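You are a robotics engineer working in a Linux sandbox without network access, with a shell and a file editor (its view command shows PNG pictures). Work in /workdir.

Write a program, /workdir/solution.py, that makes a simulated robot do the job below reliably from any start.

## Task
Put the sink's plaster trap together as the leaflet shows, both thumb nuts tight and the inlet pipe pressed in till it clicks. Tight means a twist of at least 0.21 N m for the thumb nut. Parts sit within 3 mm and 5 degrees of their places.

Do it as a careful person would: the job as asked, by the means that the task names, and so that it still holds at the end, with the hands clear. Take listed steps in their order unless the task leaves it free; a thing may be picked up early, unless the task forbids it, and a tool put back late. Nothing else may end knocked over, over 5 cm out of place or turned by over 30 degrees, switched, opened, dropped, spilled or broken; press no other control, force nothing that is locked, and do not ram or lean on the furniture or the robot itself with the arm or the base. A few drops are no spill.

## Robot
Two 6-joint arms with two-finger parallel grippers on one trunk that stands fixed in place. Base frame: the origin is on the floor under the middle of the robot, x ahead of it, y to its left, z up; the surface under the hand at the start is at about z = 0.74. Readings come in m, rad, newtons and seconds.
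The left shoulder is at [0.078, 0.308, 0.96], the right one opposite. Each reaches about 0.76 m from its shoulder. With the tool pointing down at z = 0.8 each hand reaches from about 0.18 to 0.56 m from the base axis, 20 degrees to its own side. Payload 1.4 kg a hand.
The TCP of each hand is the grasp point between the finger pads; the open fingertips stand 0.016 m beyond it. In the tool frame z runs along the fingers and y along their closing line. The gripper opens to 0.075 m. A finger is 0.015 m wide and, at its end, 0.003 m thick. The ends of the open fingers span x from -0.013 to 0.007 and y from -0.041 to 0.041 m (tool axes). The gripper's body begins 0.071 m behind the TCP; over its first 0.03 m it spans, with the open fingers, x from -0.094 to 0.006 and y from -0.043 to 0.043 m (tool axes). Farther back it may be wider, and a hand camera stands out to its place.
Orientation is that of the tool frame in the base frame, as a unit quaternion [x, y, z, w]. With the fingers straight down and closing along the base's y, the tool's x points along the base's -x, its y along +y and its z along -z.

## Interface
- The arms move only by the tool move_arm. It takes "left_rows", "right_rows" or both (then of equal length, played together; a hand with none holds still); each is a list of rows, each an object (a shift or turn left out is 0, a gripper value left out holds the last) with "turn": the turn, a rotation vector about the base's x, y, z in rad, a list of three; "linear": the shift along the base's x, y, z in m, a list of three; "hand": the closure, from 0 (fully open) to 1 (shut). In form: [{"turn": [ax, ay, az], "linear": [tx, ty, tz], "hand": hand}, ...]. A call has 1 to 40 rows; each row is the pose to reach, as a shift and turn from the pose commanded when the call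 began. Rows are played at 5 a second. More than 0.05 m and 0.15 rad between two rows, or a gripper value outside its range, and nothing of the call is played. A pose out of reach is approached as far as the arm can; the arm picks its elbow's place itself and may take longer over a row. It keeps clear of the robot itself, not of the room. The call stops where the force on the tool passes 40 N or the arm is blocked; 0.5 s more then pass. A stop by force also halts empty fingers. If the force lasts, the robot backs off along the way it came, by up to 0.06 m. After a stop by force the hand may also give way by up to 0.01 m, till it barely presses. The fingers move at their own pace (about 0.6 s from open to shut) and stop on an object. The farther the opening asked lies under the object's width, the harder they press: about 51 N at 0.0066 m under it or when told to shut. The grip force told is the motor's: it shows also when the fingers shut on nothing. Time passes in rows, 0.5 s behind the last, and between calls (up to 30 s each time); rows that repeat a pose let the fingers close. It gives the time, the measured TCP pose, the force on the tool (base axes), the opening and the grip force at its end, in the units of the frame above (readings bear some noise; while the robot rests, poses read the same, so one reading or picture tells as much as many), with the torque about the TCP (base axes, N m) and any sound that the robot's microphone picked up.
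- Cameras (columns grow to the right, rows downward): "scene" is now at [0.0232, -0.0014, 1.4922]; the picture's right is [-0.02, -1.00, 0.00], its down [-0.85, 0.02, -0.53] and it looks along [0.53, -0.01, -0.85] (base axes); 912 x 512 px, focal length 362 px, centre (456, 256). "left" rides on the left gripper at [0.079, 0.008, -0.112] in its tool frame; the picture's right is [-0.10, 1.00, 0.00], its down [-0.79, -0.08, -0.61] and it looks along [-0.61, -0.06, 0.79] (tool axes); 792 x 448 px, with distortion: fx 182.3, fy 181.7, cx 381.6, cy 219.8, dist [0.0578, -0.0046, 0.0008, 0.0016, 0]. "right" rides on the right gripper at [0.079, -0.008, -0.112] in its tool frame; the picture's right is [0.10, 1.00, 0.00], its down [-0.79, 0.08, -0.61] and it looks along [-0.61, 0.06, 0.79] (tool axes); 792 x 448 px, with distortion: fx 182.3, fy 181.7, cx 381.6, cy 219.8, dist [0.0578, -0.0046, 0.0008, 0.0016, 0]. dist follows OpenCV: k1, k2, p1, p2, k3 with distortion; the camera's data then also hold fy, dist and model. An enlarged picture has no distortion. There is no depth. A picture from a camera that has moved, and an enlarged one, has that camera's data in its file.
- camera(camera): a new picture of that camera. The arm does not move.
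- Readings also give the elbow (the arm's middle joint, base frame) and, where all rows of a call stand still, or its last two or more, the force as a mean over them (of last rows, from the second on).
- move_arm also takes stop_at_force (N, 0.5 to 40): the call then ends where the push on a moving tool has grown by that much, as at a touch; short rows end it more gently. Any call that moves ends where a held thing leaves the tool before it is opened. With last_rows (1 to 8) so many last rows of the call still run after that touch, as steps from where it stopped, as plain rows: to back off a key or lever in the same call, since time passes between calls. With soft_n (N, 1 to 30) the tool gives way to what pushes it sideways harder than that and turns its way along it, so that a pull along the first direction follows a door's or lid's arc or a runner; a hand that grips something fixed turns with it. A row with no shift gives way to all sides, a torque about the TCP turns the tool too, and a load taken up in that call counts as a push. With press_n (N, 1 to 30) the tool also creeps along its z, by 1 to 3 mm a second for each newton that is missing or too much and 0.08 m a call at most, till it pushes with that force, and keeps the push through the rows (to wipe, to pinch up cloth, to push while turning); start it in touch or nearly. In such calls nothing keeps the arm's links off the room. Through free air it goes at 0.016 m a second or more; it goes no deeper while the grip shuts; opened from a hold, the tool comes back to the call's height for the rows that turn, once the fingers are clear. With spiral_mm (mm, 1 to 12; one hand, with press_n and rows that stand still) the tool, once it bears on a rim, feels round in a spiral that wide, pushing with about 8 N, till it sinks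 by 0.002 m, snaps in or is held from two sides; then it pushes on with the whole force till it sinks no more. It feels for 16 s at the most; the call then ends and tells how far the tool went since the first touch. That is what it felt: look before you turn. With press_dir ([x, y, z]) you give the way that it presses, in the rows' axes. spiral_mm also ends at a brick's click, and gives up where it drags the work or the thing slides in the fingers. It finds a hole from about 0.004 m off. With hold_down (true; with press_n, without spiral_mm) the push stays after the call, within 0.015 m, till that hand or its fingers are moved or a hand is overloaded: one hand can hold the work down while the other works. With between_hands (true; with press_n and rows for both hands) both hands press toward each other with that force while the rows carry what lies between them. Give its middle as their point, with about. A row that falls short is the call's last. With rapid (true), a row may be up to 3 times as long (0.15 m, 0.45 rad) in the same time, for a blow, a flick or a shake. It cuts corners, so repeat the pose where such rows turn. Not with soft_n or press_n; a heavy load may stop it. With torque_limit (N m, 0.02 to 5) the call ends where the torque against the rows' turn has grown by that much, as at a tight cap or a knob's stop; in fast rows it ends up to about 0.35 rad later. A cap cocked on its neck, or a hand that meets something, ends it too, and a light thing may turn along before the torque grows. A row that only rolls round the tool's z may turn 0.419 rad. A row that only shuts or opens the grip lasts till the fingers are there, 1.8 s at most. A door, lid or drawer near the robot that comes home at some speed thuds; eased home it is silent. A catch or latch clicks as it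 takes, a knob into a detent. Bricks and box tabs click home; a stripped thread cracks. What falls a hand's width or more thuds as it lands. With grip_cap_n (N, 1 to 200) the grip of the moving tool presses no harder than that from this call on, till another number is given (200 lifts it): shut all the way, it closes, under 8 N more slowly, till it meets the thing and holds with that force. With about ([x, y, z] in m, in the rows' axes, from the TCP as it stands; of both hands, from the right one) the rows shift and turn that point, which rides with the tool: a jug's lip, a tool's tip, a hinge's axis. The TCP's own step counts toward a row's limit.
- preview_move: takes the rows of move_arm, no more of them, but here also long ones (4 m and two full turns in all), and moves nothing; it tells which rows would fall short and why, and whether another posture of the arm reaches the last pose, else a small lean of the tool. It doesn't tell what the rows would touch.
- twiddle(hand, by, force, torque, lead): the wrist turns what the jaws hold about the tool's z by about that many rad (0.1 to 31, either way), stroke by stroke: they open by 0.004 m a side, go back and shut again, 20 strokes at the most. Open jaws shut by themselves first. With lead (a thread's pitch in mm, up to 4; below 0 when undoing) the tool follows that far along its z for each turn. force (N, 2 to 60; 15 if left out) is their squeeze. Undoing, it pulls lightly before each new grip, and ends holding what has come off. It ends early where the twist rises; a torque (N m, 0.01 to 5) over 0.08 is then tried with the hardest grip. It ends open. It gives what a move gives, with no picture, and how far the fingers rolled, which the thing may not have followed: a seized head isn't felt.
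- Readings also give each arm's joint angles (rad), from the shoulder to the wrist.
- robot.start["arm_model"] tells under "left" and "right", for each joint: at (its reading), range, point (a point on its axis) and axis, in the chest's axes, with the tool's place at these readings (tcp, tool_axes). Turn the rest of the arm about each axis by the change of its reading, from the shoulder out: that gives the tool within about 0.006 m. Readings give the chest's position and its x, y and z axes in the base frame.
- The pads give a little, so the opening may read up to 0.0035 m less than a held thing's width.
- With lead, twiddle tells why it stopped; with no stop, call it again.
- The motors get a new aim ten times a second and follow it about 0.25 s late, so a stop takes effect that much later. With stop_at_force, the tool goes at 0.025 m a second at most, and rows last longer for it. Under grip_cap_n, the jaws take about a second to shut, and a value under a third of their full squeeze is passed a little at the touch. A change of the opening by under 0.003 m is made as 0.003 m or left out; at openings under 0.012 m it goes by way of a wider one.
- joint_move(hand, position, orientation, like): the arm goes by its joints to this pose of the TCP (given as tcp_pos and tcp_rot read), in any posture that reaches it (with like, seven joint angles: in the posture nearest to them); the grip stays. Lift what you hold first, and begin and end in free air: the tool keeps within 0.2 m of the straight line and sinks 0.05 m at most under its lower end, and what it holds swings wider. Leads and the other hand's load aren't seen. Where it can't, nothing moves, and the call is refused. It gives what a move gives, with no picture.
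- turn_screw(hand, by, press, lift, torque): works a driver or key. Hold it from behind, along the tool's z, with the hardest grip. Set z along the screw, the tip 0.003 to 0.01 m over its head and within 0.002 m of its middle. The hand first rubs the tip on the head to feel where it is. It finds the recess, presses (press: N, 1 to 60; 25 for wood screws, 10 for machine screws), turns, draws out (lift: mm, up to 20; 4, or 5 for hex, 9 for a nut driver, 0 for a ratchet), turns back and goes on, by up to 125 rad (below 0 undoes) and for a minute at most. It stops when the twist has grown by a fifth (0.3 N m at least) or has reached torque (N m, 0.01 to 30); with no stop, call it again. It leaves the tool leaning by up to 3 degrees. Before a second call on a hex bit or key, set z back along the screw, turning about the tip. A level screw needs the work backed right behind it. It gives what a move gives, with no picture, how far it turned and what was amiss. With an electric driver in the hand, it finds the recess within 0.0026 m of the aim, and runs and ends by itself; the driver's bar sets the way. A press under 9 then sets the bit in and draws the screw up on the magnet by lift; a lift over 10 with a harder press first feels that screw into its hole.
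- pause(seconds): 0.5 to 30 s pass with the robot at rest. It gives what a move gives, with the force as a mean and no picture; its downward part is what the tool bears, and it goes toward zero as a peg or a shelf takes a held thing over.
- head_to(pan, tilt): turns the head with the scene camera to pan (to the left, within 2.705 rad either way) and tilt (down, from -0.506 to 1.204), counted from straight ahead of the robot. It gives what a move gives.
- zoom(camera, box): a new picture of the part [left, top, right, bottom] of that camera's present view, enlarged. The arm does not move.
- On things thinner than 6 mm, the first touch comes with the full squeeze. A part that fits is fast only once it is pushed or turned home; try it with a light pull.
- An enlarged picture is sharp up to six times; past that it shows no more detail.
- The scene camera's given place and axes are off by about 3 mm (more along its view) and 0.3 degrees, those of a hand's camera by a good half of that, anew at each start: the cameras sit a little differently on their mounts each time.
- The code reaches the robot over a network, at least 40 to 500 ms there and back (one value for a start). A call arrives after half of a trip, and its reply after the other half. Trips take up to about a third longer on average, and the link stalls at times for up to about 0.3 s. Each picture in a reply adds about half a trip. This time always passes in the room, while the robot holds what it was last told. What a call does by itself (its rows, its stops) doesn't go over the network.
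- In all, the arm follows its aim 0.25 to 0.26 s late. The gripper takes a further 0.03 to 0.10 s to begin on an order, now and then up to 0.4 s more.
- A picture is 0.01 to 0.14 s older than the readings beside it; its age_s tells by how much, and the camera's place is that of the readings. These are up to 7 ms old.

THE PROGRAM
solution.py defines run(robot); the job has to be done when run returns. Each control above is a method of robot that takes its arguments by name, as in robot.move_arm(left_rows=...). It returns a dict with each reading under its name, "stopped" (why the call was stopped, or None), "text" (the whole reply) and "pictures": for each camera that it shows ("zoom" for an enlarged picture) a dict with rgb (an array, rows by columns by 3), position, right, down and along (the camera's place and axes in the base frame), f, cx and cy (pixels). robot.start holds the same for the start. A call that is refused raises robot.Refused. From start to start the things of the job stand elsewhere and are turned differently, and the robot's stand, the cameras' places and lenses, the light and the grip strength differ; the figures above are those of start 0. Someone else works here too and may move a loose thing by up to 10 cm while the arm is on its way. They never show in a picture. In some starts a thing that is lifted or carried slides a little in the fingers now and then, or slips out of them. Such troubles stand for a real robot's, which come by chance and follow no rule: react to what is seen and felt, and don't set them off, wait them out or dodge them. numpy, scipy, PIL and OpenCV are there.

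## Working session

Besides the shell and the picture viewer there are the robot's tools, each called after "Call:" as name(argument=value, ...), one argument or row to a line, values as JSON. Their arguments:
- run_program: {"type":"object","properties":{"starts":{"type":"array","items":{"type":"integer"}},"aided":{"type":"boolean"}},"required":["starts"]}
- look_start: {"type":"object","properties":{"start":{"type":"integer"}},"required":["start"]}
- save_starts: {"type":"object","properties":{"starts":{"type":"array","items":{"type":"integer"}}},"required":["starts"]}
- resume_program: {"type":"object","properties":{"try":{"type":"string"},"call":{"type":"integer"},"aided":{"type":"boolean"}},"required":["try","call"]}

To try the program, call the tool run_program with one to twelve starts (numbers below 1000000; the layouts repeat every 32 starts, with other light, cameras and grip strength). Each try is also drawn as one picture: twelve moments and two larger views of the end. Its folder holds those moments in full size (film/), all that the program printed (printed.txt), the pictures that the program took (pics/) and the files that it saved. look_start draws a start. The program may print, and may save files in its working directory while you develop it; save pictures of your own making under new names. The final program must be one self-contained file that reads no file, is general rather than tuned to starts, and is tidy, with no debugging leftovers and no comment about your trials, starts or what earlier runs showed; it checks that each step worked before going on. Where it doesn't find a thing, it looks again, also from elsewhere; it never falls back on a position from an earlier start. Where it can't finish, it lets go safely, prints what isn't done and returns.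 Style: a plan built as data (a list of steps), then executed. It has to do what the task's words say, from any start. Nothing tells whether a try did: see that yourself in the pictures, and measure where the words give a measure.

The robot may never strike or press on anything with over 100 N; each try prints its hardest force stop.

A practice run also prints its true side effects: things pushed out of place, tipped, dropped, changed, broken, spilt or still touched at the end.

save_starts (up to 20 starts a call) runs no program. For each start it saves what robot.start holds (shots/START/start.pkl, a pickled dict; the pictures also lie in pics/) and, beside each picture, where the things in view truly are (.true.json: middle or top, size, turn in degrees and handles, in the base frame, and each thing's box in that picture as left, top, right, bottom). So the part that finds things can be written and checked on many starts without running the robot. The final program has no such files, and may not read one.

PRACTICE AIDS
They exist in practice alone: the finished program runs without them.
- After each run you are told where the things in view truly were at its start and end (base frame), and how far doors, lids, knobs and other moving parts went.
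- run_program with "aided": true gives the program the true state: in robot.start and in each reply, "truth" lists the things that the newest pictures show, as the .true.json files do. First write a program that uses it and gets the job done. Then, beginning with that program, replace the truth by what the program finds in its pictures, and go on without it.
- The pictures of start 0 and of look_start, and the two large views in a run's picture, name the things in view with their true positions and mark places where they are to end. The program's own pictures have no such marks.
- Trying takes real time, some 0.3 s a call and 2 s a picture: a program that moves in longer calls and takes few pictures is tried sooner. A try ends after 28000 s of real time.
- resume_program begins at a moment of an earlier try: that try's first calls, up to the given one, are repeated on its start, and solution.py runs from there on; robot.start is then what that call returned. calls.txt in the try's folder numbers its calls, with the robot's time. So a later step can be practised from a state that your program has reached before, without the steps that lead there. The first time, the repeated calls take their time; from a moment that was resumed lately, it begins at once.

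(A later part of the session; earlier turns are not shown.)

```bash
cd /workdir; cat src/h_job.py
```

```text
# ---------------------------------------------------------------- skills

THREAD_START, PITCH, FLAT = 6 * MM, 1 * MM, 45
SNUG, TIGHT = 0.18, 0.37
TUGS = ((14, 4), (16, 10))
CLICKS = {"click", "snap"}
MOST_HOPS, MOST_TROUBLES = 16, 8


class Fitter:
    """Carries out steps: looks, plans one hop, makes it, and looks again."""

    def __init__(self, robot):
        self.world = World(robot)
        self.planner, self.tank = Planner(self.world), self.world.tank
        self.unsurveyed = list(self.world.arms.values())
        self.hops = self.troubles = 0

    # ---- moving and looking

    def begin(self):
        """Park the arms, and find the tank, the weirs and what stands fast round them."""
        world = self.world
        for arm in world.arms.values():
            arm.go([tucked(arm.joints()), PARK])
            arm.anchor()
        world.turn_head(0.0, 1.0)
        view = world.overview()
        for parts in ([self.tank], world.weirs):
            world.locate(view, parts)
            if not any(part.known() for part in parts):
                self.hunt(parts[0])
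        world.find_fixtures(world.wide_view())
        world.locate(view, [part for part in world.loose_parts if not part.known()])
        world.find_table(view)

    def travel(self, arm, goal, opening=None):
        arm.go(self.planner.path(arm, goal, opening or arm.opening), opening=opening)
        arm.anchor()

    def rise(self, arm, height):
        """Draw the hand up as far as it reaches, and in where the arm would get too stretched."""
        tools = np.array([shifted(arm.target(), Z * height * share) for share in eased(height / 0.015)])
        elbow, wrist = arm.links(arm.joints())[1:3, :3, 3]
        inward, spare = (elbow - wrist) * (1, 1, 0) / np.linalg.norm(elbow - wrist), arm.reach(tools)[1]
        tools = shifted(tools, np.clip(np.clip(spare[0], 4 * MM, 8 * MM) - spare, 0, 0.02)[:, None] * inward)
        q, spare, room = arm.reach(tools)
        within, arm.trim = np.cumprod((spare > 2 * MM) & (room > 0.02)).sum(), np.zeros(6)
        if within:
            arm.follow(q[:within], free=False)

    def hover(self, arm, point, distances, roll=0.0):
        """Bring the hand to where its camera looks at a point."""
        tools = np.array([pose(point) @ hold_at((0, 0, 0), heading, lean) @ pose(-Z * back)
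                          for heading, lean, back in product(range(0, 360, 15), range(0, 61, 10), distances)])
        cost = self.planner.terrain().grasp_cost(arm, shifted(tools, -Z * 0.04), 0.04, 0.04)
        q = arm.reach(tools)[0]
        cost += 10 * np.linalg.norm(tools[:, :3, 3] - point, axis=1) + 3 * np.abs(q[:, 5] - roll)
        if not np.isfinite(cost).any():
            raise Trouble(f"the {arm.side} hand finds no place to look from")
        self.travel(arm, q[cost.argmin()], 0.04)

    def survey(self, arm):
        """Two looks at the tank from well above it, which show how the arm's joints are set."""
        for roll in (-0.6, 0.6):
            self.hover(arm, self.tank.middle(), (0.14, 0.18, 0.22), roll)
            if not any(self.world.look(arm.side, [self.world.face(self.tank)], margin=0.04)):
                raise Trouble(f"the {arm.side} hand's camera does not show the tank")

    def hunt(self, part):
        """Look for a part from elsewhere: with the hands' cameras, at one patch of the table after another.
        Until the table is mapped, the hands stay high."""
        for arm, y in zip(self.world.arms.values(), (0.17, -0.2)):
            for x in (0.33, 0.5, 0.65):
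                if self.world.table:
                    self.hover(arm, np.array([x, y, TABLE]), (0.22, 0.26, 0.3))
                else:
                    arm.go([tucked([0.4])])
                patch = np.array([(x - 0.14, y - 0.22), (x + 0.14, y + 0.22)])
                view = self.world.picture(arm.side, np.array(list(product(*patch.T, [TABLE]))))
                self.world.find(self.world.search(view, patch), part)
                if part.known():
                    break
            self.travel(arm, PARK)
            if part.known():
                return
        raise Trouble(f"the {part.name} is nowhere to be seen")

    def sight(self, arm, needed, also=(), margin=0.012, may_hide=False):
        """Measure parts with the hand's camera. Of the needed ones the first may hide the others."""
        for part, shows in zip(needed, self.world.look(arm.side, [*needed, *also], margin)):
            if shows:
                part.missed_at.clear()
            elif shows is False and part is arm.held:
                self.world.find_in_hand(arm)
                raise Trouble(f"the {part.name} has moved in the fingers")
            elif shows is False:
                part.missed_at.append(part.middle())
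                raise Trouble(f"the {part.name} is not where it was")
            elif part is needed[0] and not may_hide:
                raise Trouble(f"the {part.name} is out of sight")

    def guides(self):
        """The parts that show where the seats are."""
        return list(dict.fromkeys([self.world.face(self.tank), self.tank]))

    # ---- carrying

    def grips(self, arm, part, skew=0.0):
        """Whether the fingers have stopped at the part's width."""
        return -3.5 * MM < arm.opening + MM - self.planner.handlings[part.name].width < (3.5 + skew / 2) * MM

    def check_grip(self, arm):
        if not self.grips(arm, arm.held):
            part, arm.held = arm.held, None
            part.lose()
            raise Trouble(f"the {part.name} is not in the fingers")

    def take(self, hop):
        arm, part, how = hop.arm, hop.part, hop.grasp

        def grip_pose(height):
            return shifted(part.steadied() @ how.take, Z * height)

        self.travel(arm, arm.solve(grip_pose(APPROACH)), self.planner.handlings[part.name].width + how.play)
        part.loosen()
        self.sight(arm, [self.world.face(part)], margin=0.025)
        arm.settle(grip_pose(0.02), 4 * MM)
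        self.sight(arm, [self.world.face(part)], may_hide=True)
        arm.settle(grip_pose(0), 3 * MM)
        if gap(arm.pose(), grip_pose(0))[0] > 7 * MM:
            raise Trouble(f"the fingers do not get round the {part.name}")
        taken = inv(arm.pose()) @ part.steadied()
        arm.grip(0)
        if not self.grips(arm, part, how.skew):
            raise Trouble(f"the fingers miss the {part.name}")
        arm.held = part
        part.put(arm.pose() @ shifted(inv(how.hold), (apply(taken @ how.take, PAD) - PAD) * (1, 0, 1)),
                 gripped(2 + how.skew / 15, 3 + how.skew / 4), arm, PAD)

    def work_loose(self, arm, origin):
        """A grip that is askew tips a weir towards the robot and wedges it in the rack. So push it back
        while pulling, and only briefly, for it creeps out of such a grip."""
        part, start = arm.held, arm.target()
        outward = origin[:3, 0] * np.sign(origin[:3, 0] @ start[:3, 2])

        def risen():
            return (arm.pose() - start)[2, 3]

        def tug(pull, push):
            tool = shifted(start, (Z - 0.15 * outward) * min(risen(), 0.09))
            arm.bear([tool] * 4, -pull * np.array([0, 1, 1, 1]), apply(tool, PAD), push * outward)

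        for pull, push in TUGS:
            tug(pull, push)
            if risen() > 0.012:
                break
        tug(0, 0)
        if risen() < 0.008:
            self.release(arm, origin, loose(2, 2))
            raise Trouble(f"the {part.name} sticks")

    def lift(self, hop, origin, height):
        """Lift what the hand has taken. A weir that is gripped askew swings as it comes out."""
        arm, part, top = hop.arm, hop.part, hop.arm.target()[2, 3] + height
        if hop.grasp.askew():
            self.work_loose(arm, origin)
        self.rise(arm, max(top - arm.target()[2, 3], 0))
        self.check_grip(arm)
        if hop.grasp.askew():
            part.loosen(gripped(3, 10, 0))
            self.world.look("scene", [part], 0.03)
        self.sight(arm, [part])

    def release(self, arm, T, deviations, parent=None):
        """Open the fingers and note that the part is left at T."""
        part, arm.held = arm.held, None
        arm.grip(self.planner.handlings[part.name].width + RELEASE_PLAY)
        part.put(T, deviations, parent)

    def set_down(self, arm, goal):
        part, lift = arm.held, self.planner.handlings[arm.held.name].lift

        def tool_at(height):
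            return shifted(goal, Z * height) @ inv(part.relative())

        self.travel(arm, arm.solve(tool_at(lift)))
        self.check_grip(arm)
        self.world.look(arm.side, [part])
        arm.slide(tool_at(-2 * MM), 0.008, free=False)
        if arm.error()[2] < -9 * MM:
            raise Trouble(f"the {part.name} does not come down to the table")
        self.release(arm, goal, loose(3, 3))
        self.rise(arm, lift)

    def drag(self, arm, goal):
        self.rise(arm, 3 * MM)
        arm.slide(shifted(goal, Z * 3 * MM) @ inv(self.tank.relative()), 0.01, free=False)
        arm.slide(goal @ inv(self.tank.relative()), free=False)
        self.release(arm, goal, loose(6, 4))
        self.rise(arm, 0.045)

    # ---- fitting

    def height(self, step):
        """How far the step's part is above its seat."""
        return (inv(self.tank.pose()) @ step.part.pose())[2, 3] - step.seat[2, 3]

    def tool_over(self, hop, height, turn=0.0, aside=0.0):
        """The tool's pose with the held part at a height above its seat, turned clockwise by some degrees."""
        goal = shifted(hop.goal, Z * (height + hop.step.seat[2, 3] - hop.goal[2, 3]) + aside)
        return self.tank.pose() @ goal @ spin(Z, -turn * DEG) @ inv(hop.part.relative())

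    def gauge(self, hop):
        """Measure the held part and its seat. The hand's camera sees a weir edge-on, so where that may have
        swung, the head's camera has the last word."""
        self.sight(hop.arm, [hop.part], self.guides())
        hop.part.loosen(gripped(3, 4, 0) * hop.grasp.askew())
        self.world.look("scene", [hop.part] + self.guides())

    def rest_on_rim(self, arm, step):
        """Nothing stops a weir above the tank's rim, so one that seems to is lower in the fingers."""
        lower_by = np.clip(self.height(step) - step.mouth, 0, 0.012)
        step.part.put(shifted(step.part.pose(), -Z * lower_by), gripped(1, 1), arm, PAD)

    def enter(self, hop):
        """Bring the held part into the mouth of its seat; a nut is turned on by half a turn."""
        arm, part, step = hop.arm, hop.part, hop.step
        turn = -90 * (step.fasten == "screw")
        self.travel(arm, arm.solve(self.tool_over(hop, step.hover, turn)))
        self.check_grip(arm)
        self.sight(arm, [part, self.world.face(self.tank)])
        for attempt in range(4):
            arm.settle(self.tool_over(hop, step.mouth + 7 * MM, turn), 6 * MM)
            self.gauge(hop)
            heights = step.mouth + np.r_[np.linspace(6, -6, 12), np.linspace(-6, -14, 8)] * MM
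            aside = apply(spin(Z, attempt * 120 * DEG), X * 1.2 * MM) * (attempt > 0)
            arm.shake([self.tool_over(hop, max(height, -4 * MM), turn, aside) for height in heights],
                      0.6 + 0.2 * attempt)
            if turn:
                arm.bear([self.tool_over(hop, THREAD_START, turn * (1 - 2 * share)) for share in eased(15)],
                         3, part.middle())
            elif step.inside < self.height(step) < step.mouth - 3 * MM:
                arm.shake([shifted(arm.target(), Z * np.clip(arm.error()[2], -0.01, 0))] * 4, 0.8)
            self.check_grip(arm)
            astray = abs((inv(self.tank.pose()) @ part.pose() - step.seat)[0, 3]) > 6 * MM
            if self.height(step) < step.inside and not (astray and step.fasten == "lower"):
                return
            if part in self.world.weirs:
                self.rest_on_rim(arm, step)
            self.rise(arm, 0.025)
            part.loosen(gripped(2.5, 3))
        raise Trouble(f"the {part.name} does not go in")

    def lower(self, hop):
        arm, step, drop = hop.arm, hop.step, hop.goal[2, 3] - hop.step.seat[2, 3]
        arm.slide(self.tool_over(hop, drop - 2 * MM), 0.008, free=False)
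        stuck = self.height(step) > drop + 6 * MM
        self.release(arm, self.tank.pose() @ shifted(hop.goal, Z * (stuck * self.height(step) - drop)),
                     spread((0.7, 0.7, 1.5 + 4 * stuck), 0.7), self.tank)
        self.rise(arm, max(step.hover - drop - 0.03, 0.035))

    def stroke(self, arm, nut, stops, force, limit):
        """Roll the open fingers back round a nut, grip it and turn it on from stop to stop (degrees) till the
        twist passes a limit, bearing down so that the tank stays put. Returns the last twist and stop."""
        def tool(roll):
            top = apply(nut.pose(), Z * NUT_HEIGHT * MM)
            out = top - arm.links(PARK)[0, :3, 3]
            return hold_at(top / MM, np.arctan2(out[1], out[0]) / DEG - roll, 0)

        def rolls(start, end, pace):
            return [tool(start + (end - start) * share) for share in eased(abs(end - start) / pace)]

        arm.bear(rolls(arm.roll(), stops[0], 15), 0, nut.middle())
        self.tank.put(self.tank.pose(), loose(1.5, 4), pivot=nut.middle())
        self.world.belief.doubt(nut.name, spread((0, 0, 0.7), 0))
        self.sight(arm, [self.world.lid], [nut])
        arm.slide(tool(stops[0]), free=False)
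        arm.grip(0)
        if not self.grips(arm, nut):
            raise Trouble(f"the fingers miss the {nut.name}")
        point = between(nut.pose(), self.tank.pose(), 0.25)[:3, 3]
        arm.bear([tool(stops[0])] * 4, np.linspace(0.25, 1, 4) * force, point)
        for start, stop in zip(stops, stops[1:]):
            twist = arm.roll_torque(arm.bear(rolls(start, stop, 12), force, point))
            if twist > limit:
                break
        nut.local[2, 3] = max(nut.local[2, 3] - (stop - stops[0]) / 360 * PITCH, (RIM + LID_THICKNESS) * MM)
        arm.bear([arm.pose()] * 3, np.linspace(0.6, 0, 3) * force, point)
        arm.grip(0.044)
        return twist, stop

    def screw(self, hop):
        """Run a nut down in long strokes, then take it by its flats till two short ones in a row are hard."""
        arm, nut, step = hop.arm, hop.part, hop.step
        self.release(arm, self.tank.pose() @ shifted(hop.goal, Z * self.height(step)),
                     spread((0.3, 0.3, 1), 0.3), self.tank)
        twist, stop, tight = 0.0, 0, 0
        for _ in range(30):
            if twist < SNUG:
                pace, force = (30, 10) if self.height(step) < 3.5 * MM else (60, 4)
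                twist, stop = self.stroke(arm, nut, np.arange(-90, 91, pace), force, SNUG)
            else:
                twist, stop = self.stroke(arm, nut, stop % FLAT + np.arange(-FLAT, 1, 7.5), 24, TIGHT)
                tight = tight + 1 if twist > TIGHT else 0
            if tight == 2:
                step.done = True
                return self.rise(arm, 0.03)
        raise Trouble(f"the {nut.name} does not get tight")

    def press(self, hop):
        """Push harder and harder till the part is heard to click."""
        arm, part, step = hop.arm, hop.part, hop.step
        for force in (5, 12, 18, 22, 26, 30, 34):
            arm.bear([self.tool_over(hop, self.height(step) - MM)] * 4, force, part.middle())
            step.done = bool(CLICKS & set(self.world.sounds))
            if step.done:
                break
        arm.bear([arm.pose()] * 3, np.linspace(0.6, 0, 3) * force, part.middle())
        self.release(arm, self.tank.pose() @ hop.goal, spread((1, 1, 3), 2), self.tank)
        self.rise(arm, 0.035)
        if not step.done:
            raise Trouble(f"the {part.name} does not click")

    # ---- one step

    def make(self, hop):
        arm, part, step = hop.arm, hop.part, hop.step
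        entered = step and step.entered()
        if arm.held is not part:
            origin = part.steadied()
            height = step.hover if step and part.parent else self.planner.handlings[part.name].lift
            self.take(hop)
            if part is self.tank:
                return self.drag(arm, hop.goal)
            if not entered:
                self.lift(hop, origin, height)
        if not step:
            return self.set_down(arm, hop.goal)
        self.world.sounds.clear()
        if entered:
            hop.goal = hop.goal @ spin(Z, yaw_of(inv(self.tank.pose() @ hop.goal) @ part.pose()))
        else:
            self.enter(hop)
        getattr(self, step.fasten)(hop)

    def inspect(self, step):
        """See in a close picture how high a part is over its seat, or that it is not there at all."""
        world, part = self.world, step.part
        view = world.picture("scene", surface(self.tank, coarse=True), 0.03)
        for guide in self.guides():
            if guide is not part:
                world.measure(view, guide)
        seat = self.tank.pose() @ step.seat @ spin(Z, step.turn())
        heights = np.r_[self.height(step), np.arange(0, step.mouth + 6 * MM, 3 * MM)]
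        fit = world.best_of(view, part, [shifted(seat, Z * height) for height in heights],
                            spread((0.7, 0.7, 1.2), 0.7), self.tank, favour=0.15 * (heights == heights[0]))
        if fit and part in world.weirs and not world.shows_in_tank(view, part, fit):
            beside = [seat @ pose((x, 0, z)) @ spin(Y, lean * DEG) for x, z, lean
                      in product(np.arange(-20, 21, 10) * MM, (0, 0.025, 0.05), (-12, 0, 12))]
            fit = world.best_of(view, part, beside, spread((4, 1, 8), (2, 5, 5)), self.tank)
            if not (fit and world.shows_in_tank(view, part, fit)):
                return part.lose()
            part.put(world.camera_pose("scene", view.reported) @ fit.C, spread(2, 2), self.tank)
        elif fit and fit.support < GONE:
            return part.lose()
        step.done = step.fasten == "lower" and step.entered() and self.height(step) < 3.5 * MM

    def let_go(self, arm, keep):
        """After a hop has failed: leave the tank, or a part in its seat, where it is; lift any other part
        clear and, unless it is among those to keep, put it down."""
        part, step = arm.held, self.planner.failures[-1].step
        if part is self.tank:
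            self.release(arm, part.pose(), loose(6, 4))
        elif step and gap(part.pose(), self.tank.pose() @ step.seat)[0] < step.inside:
            self.release(arm, part.pose(), spread(3, 4), self.tank)
        else:
            self.rise(arm, np.clip(TABLE + 0.16 - part.middle()[2], 0, 0.1))
            if part not in keep:
                self.set_down(arm, self.planner.resting_place(arm))

    def withdraw(self, keep=()):
        """Park the arms."""
        for arm in self.world.arms.values():
            if arm.held:
                with suppress(Trouble):
                    self.check_grip(arm)
            if arm.held:
                self.let_go(arm, keep)
            if arm.held:
                with suppress(Trouble):
                    self.travel(arm, PARK)
            elif np.abs(arm.joints() - PARK).max() > 0.1:
                arm.grip(min(arm.opening + 0.012, FULL_OPENING))
                self.rise(arm, 0.05)
                self.travel(arm, PARK)

    def review(self, steps):
        """Look at the table and the tank, and strike off the steps that are done."""
        self.world.take_stock()
        if not self.tank.known():
            self.hunt(self.tank)
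        for step in list(steps):
            if step.part.parent is self.tank and not step.done:
                self.inspect(step)
            if step.done:
                print(f"Done: {step.name}.")
                steps.remove(step)
                self.hops = self.troubles = 0

    def advance(self, steps):
        """Make the next hop towards the steps that are due; the later ones have a say in where things are put."""
        while self.unsurveyed:
            self.survey(self.unsurveyed[0])
            self.travel(self.unsurveyed.pop(0), PARK)
        self.planner.easiest_first(steps)
        part = steps[0].part
        if not part.known() or (part.parent is None and self.troubles == MOST_TROUBLES // 2):
            self.hunt(part)
        hop = self.planner.next_hop(steps)
        self.planner.failures.append(hop)
        self.make(hop)
        self.planner.failures = [other for other in self.planner.failures if other.part is not hop.part]
        self.travel(hop.arm, PARK)

    def carry_out(self, steps):
        """Work till the list of steps is empty, or till one of them has taken too many tries."""
        while steps:
            if self.hops == MOST_HOPS or self.troubles == MOST_TROUBLES:
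                raise Trouble("too many tries")
            self.hops += 1
            try:
                self.withdraw(keep=self.world.parts if self.troubles % 2 else self.world.weirs)
                self.review(steps)
                if steps:
                    self.advance(steps)
            except Trouble as trouble:
                print(f"Trying again: {trouble}.")
                self.troubles += 1


def run(robot):
    fitter = Fitter(robot)
    steps = assembly(fitter.world)
    try:
        fitter.begin()
        fitter.carry_out(steps)
    except (Trouble, robot.Refused) as trouble:
        print(f"Stopping: {trouble}.")
        with suppress(Trouble, robot.Refused):
            fitter.withdraw()
    print("Not done: " + "; ".join(step.name for step in steps) if steps else "The trap is put together.")
```

```bash
cd /workdir; cat src/e_arm.py src/f_world.py
```

```text
# ---------------------------------------------------------------- arms

FULL_OPENING = 0.075
STIFFNESS = np.array([80.0, 80.0, 80.0, 10.0, 10.0, 10.0])
FRICTION = np.array([0.18, 0.75, 0.55, 0.3, 0.28, 0.33]) * DEG
SHAKE = np.array([0.5, 1.5, -1.2, 0.8, 0.6, 0.7]) * DEG
PLAY = np.full(6, 0.2 * DEG)
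STRETCHED = 55 * DEG
PARK = np.array([-0.9, -0.2, 1.75, 1.42, np.pi / 2, 0.0])


def tucked(q):
    """The parking posture, turned to where the arm points at q."""
    return np.r_[q[0], PARK[1:]]


class Arm:
    """One arm. Joint angles are true ones: the readings plus the offsets that the cameras found."""

    def __init__(self, world, side):
        self.world, self.side, self.belief = world, side, world.belief
        self.belief.forget(side + " base", spread((13, 11, 4), (0.02, 0.02, 0.3)))
        self.belief.forget(side + " joints", np.array([0.8, 1, 1.3, 2.8, 2.5, 2.5]) * DEG)
        self.belief.forget(side + " play", PLAY)
        self.belief.forget(side + " camera", spread((1.7, 1.7, 3), 0.25))
        self.read_joints = np.zeros(6)
        self.read(world.robot.start)
        self.lead = np.stack([np.zeros(6), FRICTION], 1)
        self.lead_covariance = np.tile(np.diag([0.35, 0.04]) * DEG ** 2, (6, 1, 1))
        self.resume()
        self.held = None

    def read(self, reply):
        self.reported = pose(reply[self.side + "_tcp_pos"],
                             Rotation.from_quat(reply[self.side + "_tcp_rot"]).as_rotvec())
        self.opening, self.posture = reply[self.side + "_grip_width"], list(reply[self.side + "_joint angles"])
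        joints = inverse(self.side, self.reported)[0]
        moved = np.linalg.norm(joints - self.read_joints)
        if moved > 0.006:
            self.belief.forget(self.side + " play", PLAY, 0.9 * np.exp(-moved / 0.5))
        self.read_joints = joints

    def offsets(self):
        return self.belief[self.side + " joints"] + self.belief[self.side + " play"]

    def joints(self):
        return self.read_joints + self.offsets()

    def base(self):
        return twist(self.belief[self.side + " base"])

    def links(self, q):
        return self.base() @ links(self.side, q)

    def pose(self):
        return self.links(self.joints())[3]

    def target(self):
        """The tool's pose that was last aimed at."""
        return self.links(self.aim + self.offsets())[3]

    def roll(self):
        """The last joint's angle in degrees, clockwise as seen from behind the tool."""
        return self.joints()[5] / DEG * (1 if self.side == "right" else -1)

    def blocks(self):
        return [f"{self.side} {block}" for block in ("base", "joints", "play")]

    def reach(self, T):
        """Joint angles for tool poses, the reach to spare and the room left to the joints' ends.
        An arm that falls short of its readings does so the more, the straighter it is."""
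        q, spare = inverse(self.side, inv(self.base()) @ T)
        read, short = q - self.offsets(), max(-self.base()[0, 3], 0) * (q[..., 2] < STRETCHED)
        return q, spare - short / 2, np.minimum(read - JOINT_MIN, JOINT_MAX - read).min(-1)

    def solve(self, T):
        q, spare, room = self.reach(T)
        if spare < 1 * MM or room < 0.01:
            raise Trouble(f"the {self.side} arm does not reach the place")
        return q

    def resume(self):
        """Go on from where the arm is, at the start or after the robot has changed its own command."""
        self.commanded, self.aim, self.adrift = self.reported, self.read_joints, True
        self.heading, self.trim = np.zeros(6), np.zeros(6)

    def anchor(self):
        """Rows count from the robot's command, which is only roughly known while the arm is adrift.
        In free air, a move by the joints sets it anew."""
        if self.adrift:
            with suppress(self.world.robot.Refused):
                self.adrift = bool(self.world.call(
                    "joint_move", hand=self.side, position=self.commanded[:3, 3].tolist(), like=self.posture,
                    orientation=Rotation.from_matrix(self.commanded[:3, :3]).as_quat().tolist())["stopped"])

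    def play(self, poses, opening=None, **options):
        """Send poses, as the robot reads them, in as many rows and calls as they need."""
        rows = [self.commanded]
        for T in poses:
            last = rows[-1]
            count = int(max(np.divide(gap(last, T), (0.045, 0.14)))) + 1
            rows += [between(last, T, (k + 1) / count) for k in range(count)]
        hand = {} if opening is None else {"hand": float(np.clip(1 - opening / FULL_OPENING, 0, 1))}
        for first in range(1, len(rows), 40):
            batch, start = rows[first:first + 40], self.commanded
            turns = Rotation.from_matrix(np.array(batch)[:, :3, :3] @ start[:3, :3].T).as_rotvec()
            reply = self.world.call("move_arm", **options, **{self.side + "_rows": [
                {"linear": (T - start)[:3, 3].tolist(), "turn": turn.tolist(), **hand}
                for T, turn in zip(batch, turns)]})
            self.commanded = batch[-1]
            if "out of reach" in reply["text"]:
                reply["stopped"] = reply["stopped"] or "out of reach"
            if reply["stopped"]:
                self.resume()
                break
        return reply

    def grip(self, opening, **options):
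        return self.play([self.commanded], opening, **options)

    def command(self, aim, heading):
        q = aim + self.lead[:, 0] * (not self.adrift) + self.lead[:, 1] * heading + self.trim
        return forward(self.side, np.clip(q, JOINT_MIN + 0.015, JOINT_MAX - 0.015))

    def error(self):
        return (self.target() - self.pose())[:3, 3]

    def behind(self):
        return inverse(self.side, self.commanded)[0] - self.read_joints

    def learn_lead(self, joints):
        """Correct the sag and the friction of some joints from how far they stayed behind."""
        behind = self.behind()
        for j in np.flatnonzero(joints):
            h = np.array([1, self.heading[j]])
            P = self.lead_covariance[j] + np.diag([0.08, 0.04]) ** 2 * DEG ** 2
            gain = P @ h / (h @ P @ h + (0.2 * DEG) ** 2)
            self.lead[j] += gain * np.clip(behind[j] - h @ self.lead[j], -DEG, DEG)
            self.lead_covariance[j] = P - np.outer(gain, h @ P)
        self.lead[:, 0] = np.clip(self.lead[:, 0], -2.5 * DEG, 2.5 * DEG)
        self.lead[:, 1] = np.clip(self.lead[:, 1], 0.4 * FRICTION, 2 * FRICTION)

    def follow(self, path, free=True, strains=0.0, **options):
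        """Pass through joint angles, one a row, leading each joint by what friction holds it back."""
        poses, before, path = [], self.read_joints, np.array(path) - self.offsets()
        for aim, strained in zip(path, path + strains):
            self.heading = np.clip(self.heading + (aim - self.aim) / (0.15 * DEG), -1, 1)
            self.aim = aim
            poses.append(self.command(strained, self.heading))
        reply = self.play(poses, **options)
        if free:
            if reply["stopped"] or np.linalg.norm(self.error()) > 0.03:
                raise Trouble(f"the {self.side} arm has stopped short of its aim")
            if self.aim[2] > STRETCHED and not self.adrift:
                self.learn_lead((np.abs(self.heading) == 1) & (np.abs(self.aim - before) > DEG))
        return reply

    def go(self, waypoints, **options):
        """Move through joint angles, easing into each of them."""
        path, self.trim = [self.aim + self.offsets()], np.zeros(6)
        for q in waypoints:
            start = path[-1]
            travel = np.divide(gap(forward(self.side, start), forward(self.side, q)), (0.04, 0.13))
            path += [start + (q - start) * share for share in eased(max(*travel, np.abs(q - start).max() / 0.13))]
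        return self.follow(path[1:], **options)

    def slide(self, T, pace=0.015, **options):
        """Move the tool in a straight line to T, by at most pace a row. A stretched arm is slow to arrive."""
        start = self.target()
        shares = np.r_[eased(max(np.divide(gap(start, T), (pace, 5 * pace)))), np.ones(4 * (self.aim[2] < STRETCHED))]
        return self.follow([self.solve(between(start, T, share)) for share in shares], **options)

    def strain(self, q, point, force):
        """How far the joints give when the tool pushes on a point with a force."""
        T, moved = self.links(q)[3], self.links(q + 1e-6 * np.eye(6))[3]
        return (apply(moved @ inv(T), point) - point) @ force / 1e-6 / STIFFNESS

    def bear(self, poses, forces, point, aside=0.0):
        """Pass through poses while bearing down on a point with the given forces, and pushing it aside."""
        path = [self.solve(T) for T in poses]
        return self.follow(path, False, np.array([self.strain(q, point, aside - Z * force) for q, force
                                                  in zip(path, np.broadcast_to(forces, len(path)))]))

    def shake(self, poses, strength, dying=10):
        """Pass through poses with the joints shaken to and fro, so that friction cannot hold them off.
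        The shaking dies down over some rows at the last pose."""
        rows = []
        for k, share in enumerate(np.r_[np.ones(len(poses)), np.linspace(0.9, 0, dying)]):
            self.aim = self.solve(poses[min(k, len(poses) - 1)]) - self.offsets()
            rows.append(self.command(self.aim + SHAKE * strength * share * (-1) ** k, 0))
        self.heading = np.zeros(6)
        return self.play(rows)

    def settle(self, T, tolerance):
        """Slide to a pose and, if friction or sag keep the tool off it, shake it there, making up for what
        it has missed by. A stretched arm swings when it is shaken, so it comes down anew instead."""
        self.slide(T, free=False)
        for attempt in range(5):
            if np.linalg.norm(self.error()) < tolerance + attempt * 0.4 * MM:
                break
            miss = np.clip(self.aim - self.read_joints, -DEG, DEG)
            if self.aim[2] < STRETCHED:
                self.trim += 0.7 * miss
                self.slide(shifted(T, Z * 0.015), free=False)
                self.slide(T, free=False)
            else:
                self.trim += 0.5 * miss * (attempt > 0)
                self.shake([T] * 2, 1, 10 + 4 * attempt)

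    def roll_torque(self, reply):
        """The torque against a clockwise roll: the mean of its reading and of what the last joint's lag tells."""
        lag = abs(self.behind()[5] - self.lead[5, 0]) - FRICTION[5]
        return (reply[self.side + "_torque"][2] + STIFFNESS[5] * lag) / 2


def eased(steps):
    """Shares of a move that begins and ends slowly, and is no faster than one of so many even steps."""
    share = np.linspace(0, 1, int(1.5 * steps) + 3)[1:]
    return share ** 2 * (3 - 2 * share)
# ---------------------------------------------------------------- the room

WORK_AREA = ((0.17, -0.45), (0.85, 0.45))
MIDDLE = on_table(0.45, 0)
GONE, SEEN, FOUND, SURE = 0.15, 0.25, 0.33, 0.55


def turned(rest, step, upto=360):
    return [spin(Z, angle * DEG) @ rest for angle in np.arange(0, upto, step)]


def lying(shape, tilt):
    """The pose of a shape that lies over the table's origin, with its z tilted that far towards x."""
    T = spin(Y, tilt)
    T = shifted(T, -apply(T, shape.middle) * (1, 1, 0))
    return shifted(T, -Z * apply(T, shape.cloud(MM * 2))[:, 2].min())


def loose(shift, turn, tilt=0):
    """Deviations of a thing on the table that may be off by so many mm and degrees."""
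    return spread((shift, shift, 0.2 + tilt), (0.1 + tilt, 0.1 + tilt, turn))


def gripped(shift, turn, give=1.0):
    """Deviations of a thing between the pads, which leave it free in their plane and give a little."""
    return spread((shift, 0.5 * give, shift), (give, turn, give))


class World:
    """The robot, and all that its cameras have told about itself and the things before it.

    Places are those that the scene camera sees, once it has been levelled on the table.
    """

    def __init__(self, robot):
        self.robot, self.belief = robot, Belief()
        self.belief.forget("scene camera", spread((0, 0, 6), (0.35, 0.35, 0)))
        self.arms = {side: Arm(self, side) for side in SIDES}
        self.lenses = {name: {**picture, "rgb": None, "size": np.array(picture["rgb"].shape[1::-1])}
                       for name, picture in robot.start["pictures"].items()}
        self.mounts = {name: View(name, picture).reported for name, picture in robot.start["pictures"].items()}
        for side, arm in self.arms.items():
            self.mounts[side] = inv(arm.reported) @ self.mounts[side]
        self.parts, self.sounds = [], []
        self.table, self.clutter = None, np.zeros((0, 3))

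        upright = np.eye(4)
        self.tank = self.add("tank", tank_shape(), turned(upright, 5))
        self.lid = self.add("lid", lid_shape(), turned(upright, 5))
        self.weirs = [self.add(colour + " weir", weir_shape(colour), turned(pose(Z * RACK_FLOOR * MM), 6, 180), 2.5 * DEG)
                      for colour in SLOTS]
        self.basket = self.add("basket", basket_shape(), [upright] + turned(lying(basket_shape(), 87 * DEG), 12))
        self.nuts = [self.add(name, nut_shape(), [upright]) for name in ("first nut", "second nut")]
        self.pipe = self.add("pipe", pipe_shape(), [upright, lying(pipe_shape(), np.pi)]
                             + turned(lying(pipe_shape(), 83 * DEG), 12))
        self.loose_parts = list(self.parts)
        self.rack = self.add("rack", rack_shape(), [])
        self.leaflet = self.add("leaflet", leaflet_shape(), [])

    def add(self, name, shape, rests, sway=0.0):
        self.parts.append(Part(self.belief, name, shape, np.array(rests), sway))
        return self.parts[-1]

    def known(self, but=()):
        return [part for part in self.parts if part.known() and part not in but]

    def call(self, name, **arguments):
        reply = getattr(self.robot, name)(**arguments)
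        self.sounds += re.findall("[a-z]+", str(reply.get("heard") or ""))
        if "t" in reply:
            for arm in self.arms.values():
                arm.read(reply)
        return reply

    # ---- pictures

    def camera_pose(self, camera, reported):
        error = twist(self.belief[camera + " camera"])
        if camera in self.arms:
            arm = self.arms[camera]
            return arm.pose() @ inv(arm.reported) @ reported @ error
        return MIDDLE @ error @ inv(MIDDLE) @ reported

    def turn_head(self, pan, tilt):
        self.call("head_to", pan=pan, tilt=tilt)
        self.mounts["scene"] = self.wide_view().reported

    def wide_view(self):
        return View("scene", self.call("camera", camera="scene")["pictures"]["scene"])

    def picture(self, camera, points, margin=0.012):
        """An enlarged picture of the points and a margin round them, taken at rest."""
        lens, mount = self.lenses[camera], self.mounts[camera]
        expected = self.arms[camera].reported @ mount if camera in self.arms else mount
        p = apply(inv(self.camera_pose(camera, expected)), points)
        rays = np.clip(p[:, :2] / np.maximum(p[:, 2:], 0.03), -2, 2)
        rays *= 1 + lens.get("dist", [0])[0] * (rays ** 2).sum(1, keepdims=True)
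        pixels = np.clip(rays * lens["f"] + (lens["cx"], lens["cy"]), 0, lens["size"])
        extent = np.ptp(pixels, axis=0) + 2 * margin * lens["f"] / max(p[:, 2].mean(), 0.05)
        half = lens["size"] / 2 * np.clip((extent / lens["size"]).max(), 1 / 6, 0.8)
        middle = np.clip((pixels.min(0) + pixels.max(0)) / 2, half, lens["size"] - half)
        box = np.r_[middle - half, middle + half].round(1).tolist()
        view = View(camera, self.call("zoom", camera=camera, box=box)["pictures"]["zoom"])
        if gap(view.reported, expected)[0] > 3.5 * MM:
            self.call("pause", seconds=3)
            view = View(camera, self.call("zoom", camera=camera, box=box)["pictures"]["zoom"])
        return view

    def hider(self, view, but=()):
        """A test of which points, given in the camera's frame, lie behind known things or the arms."""
        solids = [(part.shape, part.pose()) for part in self.known(but)]
        for side, arm in self.arms.items():
            *frames, tool = arm.links(arm.joints())
            solids.append((hand_shape(round(arm.opening / MM), side != view.camera), tool))
            solids += [] if side == view.camera else zip(LINK_SHAPES, frames)
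        camera = self.camera_pose(view.camera, view.reported)
        solids = [(shape, inv(T) @ camera) for shape, T in solids]
        return lambda points: np.any([shape.hides(apply(T, points), T[:3, 3]) for shape, T in solids], 0)

    def prediction(self, view, part):
        """The part's pose before the camera as a function of the belief, and the blocks it depends on."""
        names = [view.camera + " camera"] + part.blocks()
        names += self.arms[view.camera].blocks() if view.camera in self.arms else []
        return lambda: inv(self.camera_pose(view.camera, view.reported)) @ part.pose(), list(dict.fromkeys(names))

    def fit(self, view, part):
        predict, names = self.prediction(view, part)
        covariance = 1.5 * self.belief.uncertainty(predict, names) + np.diag(spread(0.3, 0.15) ** 2)
        hidden = self.hider(view, [part])
        fit = fit_edges(view, part.shape, predict(), covariance, hidden)
        if fit and part in self.weirs and part.parent is None and other_weir(view, part.shape, fit.C, hidden):
            fit.support = 0.0
        return fit

    def excuses(self, part):
        """Ways in which a part may have moved unseen: what has moved and how far, the support below which
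        that is tried, and by how much it has to better it."""
        root = part.root()
        if part.parent in self.arms.values():
            return [(part, gripped(4, 6), 0.5, 0.06), (part, gripped(10, 15), FOUND, 0.15)]
        if root in self.loose_parts and part in (root, self.face(root)):
            return [(root, loose(5, 4), 0.5, 0.06), (root, loose(12, 10), FOUND, 0.21), (root, loose(8, 6, 7), 0.4, 0.21)]
        return []

    def best_fit(self, view, part):
        """Fit a part where it is thought to be and, if that is not borne out well, with more freedom."""
        fit, before = self.fit(view, part), self.belief.covariance
        if fit is None or fit.shown < (0.06 if fit.support > 0.45 else 0.2):
            return None
        kept = before
        for moved, deviations, enough, gain in self.excuses(part):
            if fit.support < enough:
                self.belief.covariance = before.copy()
                moved.loosen(deviations)
                wider = self.fit(view, part)
                if wider and wider.shown > 0.2 and wider.support > max(SEEN, fit.support) + gain:
                    fit, kept = wider, self.belief.covariance
        self.belief.covariance = kept
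        return fit

    def measure(self, view, part):
        """Learn from the part's edges in a picture. True if it shows, False if not, None if its place is hidden."""
        fit = self.best_fit(view, part)
        if fit and fit.support > SEEN:
            self.belief.learn(*self.prediction(view, part), fit)
        return fit and bool(fit.support > SEEN)

    def look(self, camera, parts, margin=0.012):
        """Measure parts in one picture of them; tells of each whether it shows."""
        view = self.picture(camera, np.vstack([apply(part.pose(), part.shape.cloud(0.02)) for part in parts]), margin)
        return [self.measure(view, part) for part in parts]

    def best_of(self, view, part, poses, deviations, parent, pivot=None, favour=0.0):
        """Put a part at the one of some poses that a picture bears out best, and return the fit there."""
        def fit_at(T):
            part.put(T, deviations, parent, pivot)
            fit = self.fit(view, part)
            return fit if fit and fit.shown > 0.1 else None

        supports = [fit.support if fit else SEEN for fit in map(fit_at, poses)]
        return fit_at(poses[np.argmax(np.add(supports, favour))])

    def find_in_hand(self, arm):
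        """Look for a held part that may have swung far round between the pads."""
        part, swings = arm.held, np.arange(-90, 91, 15) * DEG
        view, before = self.picture(arm.side, surface(part, coarse=True), 0.04), part.pose()
        poses = arm.pose() @ pose(PAD) @ spin(Y, swings) @ pose(-PAD) @ part.relative()
        fit = self.best_of(view, part, poses, gripped(4, 8), arm, PAD)
        if fit and fit.support > FOUND:
            self.belief.learn(*self.prediction(view, part), fit)
        else:
            part.put(before, gripped(6, 10), arm, PAD)

    def shows_in_tank(self, view, weir, fit):
        """Whether a weir, as fitted, covers what shows of its colour through the tank's mouth."""
        (colour,), camera = weir.shape.marks, self.camera_pose(view.camera, view.reported)
        mouth = apply(inv(camera) @ self.tank.pose(), np.array(list(product(range(-93, 94), range(-50, 51), [RIM]))) * MM)
        pixels = view.pixels(np.eye(4), mouth)[None].astype(np.float32)
        coloured = mouth[cv2.remap(view.colours()[COLOURS.index(colour)], pixels, None, cv2.INTER_LINEAR)[0] > 0.7]
        covered = weir_shape(colour, margin=2).hides(apply(inv(fit.C), 2 * coloured), inv(fit.C)[:3, 3])
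        return covered.sum() > max(0.85 * len(coloured), 50)

    # ---- finding things

    def overview(self):
        (near, right), (far, left) = WORK_AREA
        return self.picture("scene", np.array(list(product((near, far), (right, left), (TABLE,)))))

    def explained(self, view, part, T):
        """Whether known things stand where the part would be at T, or would hide it."""
        marks = apply(inv(self.camera_pose(view.camera, view.reported)) @ T, np.vstack(list(part.shape.marks.values())))
        foot = apply(T, part.shape.middle) * (1, 1, 0) + Z * (TABLE + MM)
        others = [(other.shape, inv(other.pose())) for other in self.known([self.rack] * (part in self.weirs))]
        return self.hider(view)(marks).mean() > 0.85 or any(
            shape.hides(apply(back, [foot]), apply(back, foot + Z))[0] for shape, back in others)

    def face(self, part):
        """What shows of a part: of the closed tank, that is the lid."""
        return self.lid if self.lid.parent is part else part

    def adopt(self, view, part, T, fit):
        """Take a part to be where a fit has shown it."""
        up = (self.camera_pose(view.camera, view.reported) @ fit.C)[2, :3]
        part.put(T, loose(30, 20, 15 * (np.linalg.norm(up - T[2, :3]) > 3 * (DEG + part.sway))))
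        self.belief.learn(*self.prediction(view, self.face(part)), fit)

    def find(self, search, part):
        """Try the likeliest poses in close pictures and keep the best, if any bears out. It counts against
        a fit that it floats off the table, or that the part was missed there before."""
        part.lose()
        face, best, best_merit = self.face(part), None, -np.inf
        offset = np.eye(4) if face is part else face.relative()
        candidates = [(score, T) for score, T in search.candidates(face.shape, part.rests @ offset, 40)
                      if not self.explained(search.view, face, T)][:8]
        for score, T in candidates:
            if (best_merit > FOUND and score < 0.7 * candidates[0][0]) or (best_merit > SURE and part.shape.symmetry > 1):
                break
            part.put(T @ inv(offset), loose(search.cell / MM, 4))
            view = self.picture(search.view.camera, apply(T, face.shape.cloud(0.02)), 0.02)
            fit = self.best_fit(view, face)
            if fit and fit.shown > 0.25 and fit.support > FOUND:
                floats = abs(apply(self.camera_pose(view.camera, view.reported) @ fit.C - T, face.shape.middle)[2])
                merit = fit.support - 12 * max(floats - 3 * MM, 0) - 0.1 * face.misses()
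                if merit > best_merit:
                    best, best_merit = (view, part.pose(), fit), merit
        part.lose()
        if best:
            self.adopt(best[0], part, *best[1:])

    def search(self, view, region=WORK_AREA, cell=3 * MM):
        return Search(view, self.camera_pose(view.camera, view.reported), region, cell)

    def find_fixtures(self, wide_view):
        """The rack is where the weirs stand in it, and the leaflet stands behind the tank."""
        weirs = [weir for weir in self.weirs if weir.known()]
        T = on_table(*np.mean([weir.middle() for weir in weirs], 0)[:2], yaw_of(weirs[0].pose()))
        self.rack.put(T, loose(3, 1))
        view = self.picture("scene", apply(T, self.rack.shape.cloud(0.02)), 0.05)
        fit = self.fit(view, self.rack)
        if fit and fit.support > SEEN:
            self.adopt(view, self.rack, T, fit)
        behind = apply(self.tank.pose(), Y * 0.16)[:2]
        self.leaflet.rests = np.array([spin(Z, yaw_of(self.tank.pose()) + turn * DEG) @ spin(X, -LEAFLET_LEAN)
                                       for turn in range(-27, 28, 3)])
        self.find(self.search(wide_view, (behind - 0.135, behind + 0.135), 6 * MM), self.leaflet)

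    def stays(self, view, part):
        """Whether a part is about where it was. If the wide picture leaves a doubt, a close one measures it."""
        fit, middle = self.fit(view, part), part.shape.middle
        if fit and fit.support > 0.45:
            if np.linalg.norm(apply(fit.C - self.prediction(view, part)[0](), middle)) < 2 * MM:
                return True
        return self.look(view.camera, [part], 0.03) != [False]

    def locate(self, view, parts):
        """Check loose parts in a picture, and search it for those that are not where they were."""
        missing = [part for part in parts
                   if not part.known() or self.face(part).misses() or not self.stays(view, self.face(part))]
        for part in missing:
            part.lose()
        search = missing and self.search(view)
        for part in missing:
            self.find(search, part)

    def find_table(self, view):
        """The table top: a rectangle square to the rack, grown from round the parts till it meets an edge."""
        frame = on_table(0, 0, yaw_of(self.rack.pose()))
        feet = apply(inv(frame), np.vstack([apply(part.pose(), part.shape.cloud(0.02)) for part in self.known()]))
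        feet = feet[feet[:, 2] < 0.02, :2]
        bounds = np.array([feet.min(0), feet.max(0)])
        image, C = view.balanced(), inv(self.camera_pose(view.camera, view.reported)) @ frame
        grown = bounds.copy()
        for end, axis in product((0, 1), repeat=2):
            out = bounds[end, axis] + np.arange(-0.014, 0.3, 0.002) * (2 * end - 1)
            points = np.zeros((len(out), 120, 3))
            points[..., axis], points[..., 1 - axis] = out[:, None], np.linspace(*bounds[:, 1 - axis], 120)
            pixels = view.pixels(C, points).astype(np.float32)
            colours = cv2.remap(image, pixels, None, cv2.INTER_LINEAR, borderMode=cv2.BORDER_REPLICATE)
            step = np.percentile(np.abs(colours[3:] - colours[:-3]).max(2), 40, axis=1)
            unseen = view.shows(pixels[3:]).mean(1) < 0.5
            grown[end, axis] = out[np.append((step > 0.03) | unseen, True).argmax()]
        self.table = frame, grown

    def on_top(self, points, margin=0.0):
        frame, (low, high) = self.table
        p = apply(inv(frame), points)[..., :2]
        return ((p > low + margin) & (p < high - margin)).all(-1)

    def find_clutter(self, view):
        """Spots of the table on which the picture shows something that is not a known part."""
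        grid = np.stack(np.meshgrid(*(np.arange(low, high, 4 * MM) for low, high in zip(*WORK_AREA)),
                                    TABLE, indexing="ij"), -1)[:, :, 0]
        image = view.balanced()
        odd = (np.ptp(image, axis=2) > 0.2) | (image.max(2) < 0.2) | (view.slopes()[0] > 0.93)
        C = inv(self.camera_pose(view.camera, view.reported))
        odd = cv2.remap(cv2.blur(odd.astype(np.float32), (4, 4)), view.pixels(C, grid).astype(np.float32),
                        None, cv2.INTER_LINEAR) > 0.5
        odd &= self.on_top(grid, 0.012)
        near = ndimage.binary_dilation(odd, iterations=3)
        known = np.zeros_like(odd)
        known[near] = self.hider(view)(apply(C, grid[near]))
        self.clutter = grid[ndimage.binary_opening(odd & ~ndimage.binary_dilation(known, iterations=3), np.ones((2, 2)))]

    def take_stock(self):
        """With the arms out of the way, bring the places of all loose things up to date."""
        view = self.overview()
        self.locate(view, [part for part in self.loose_parts if part.parent is None])
        self.find_clutter(view)
```

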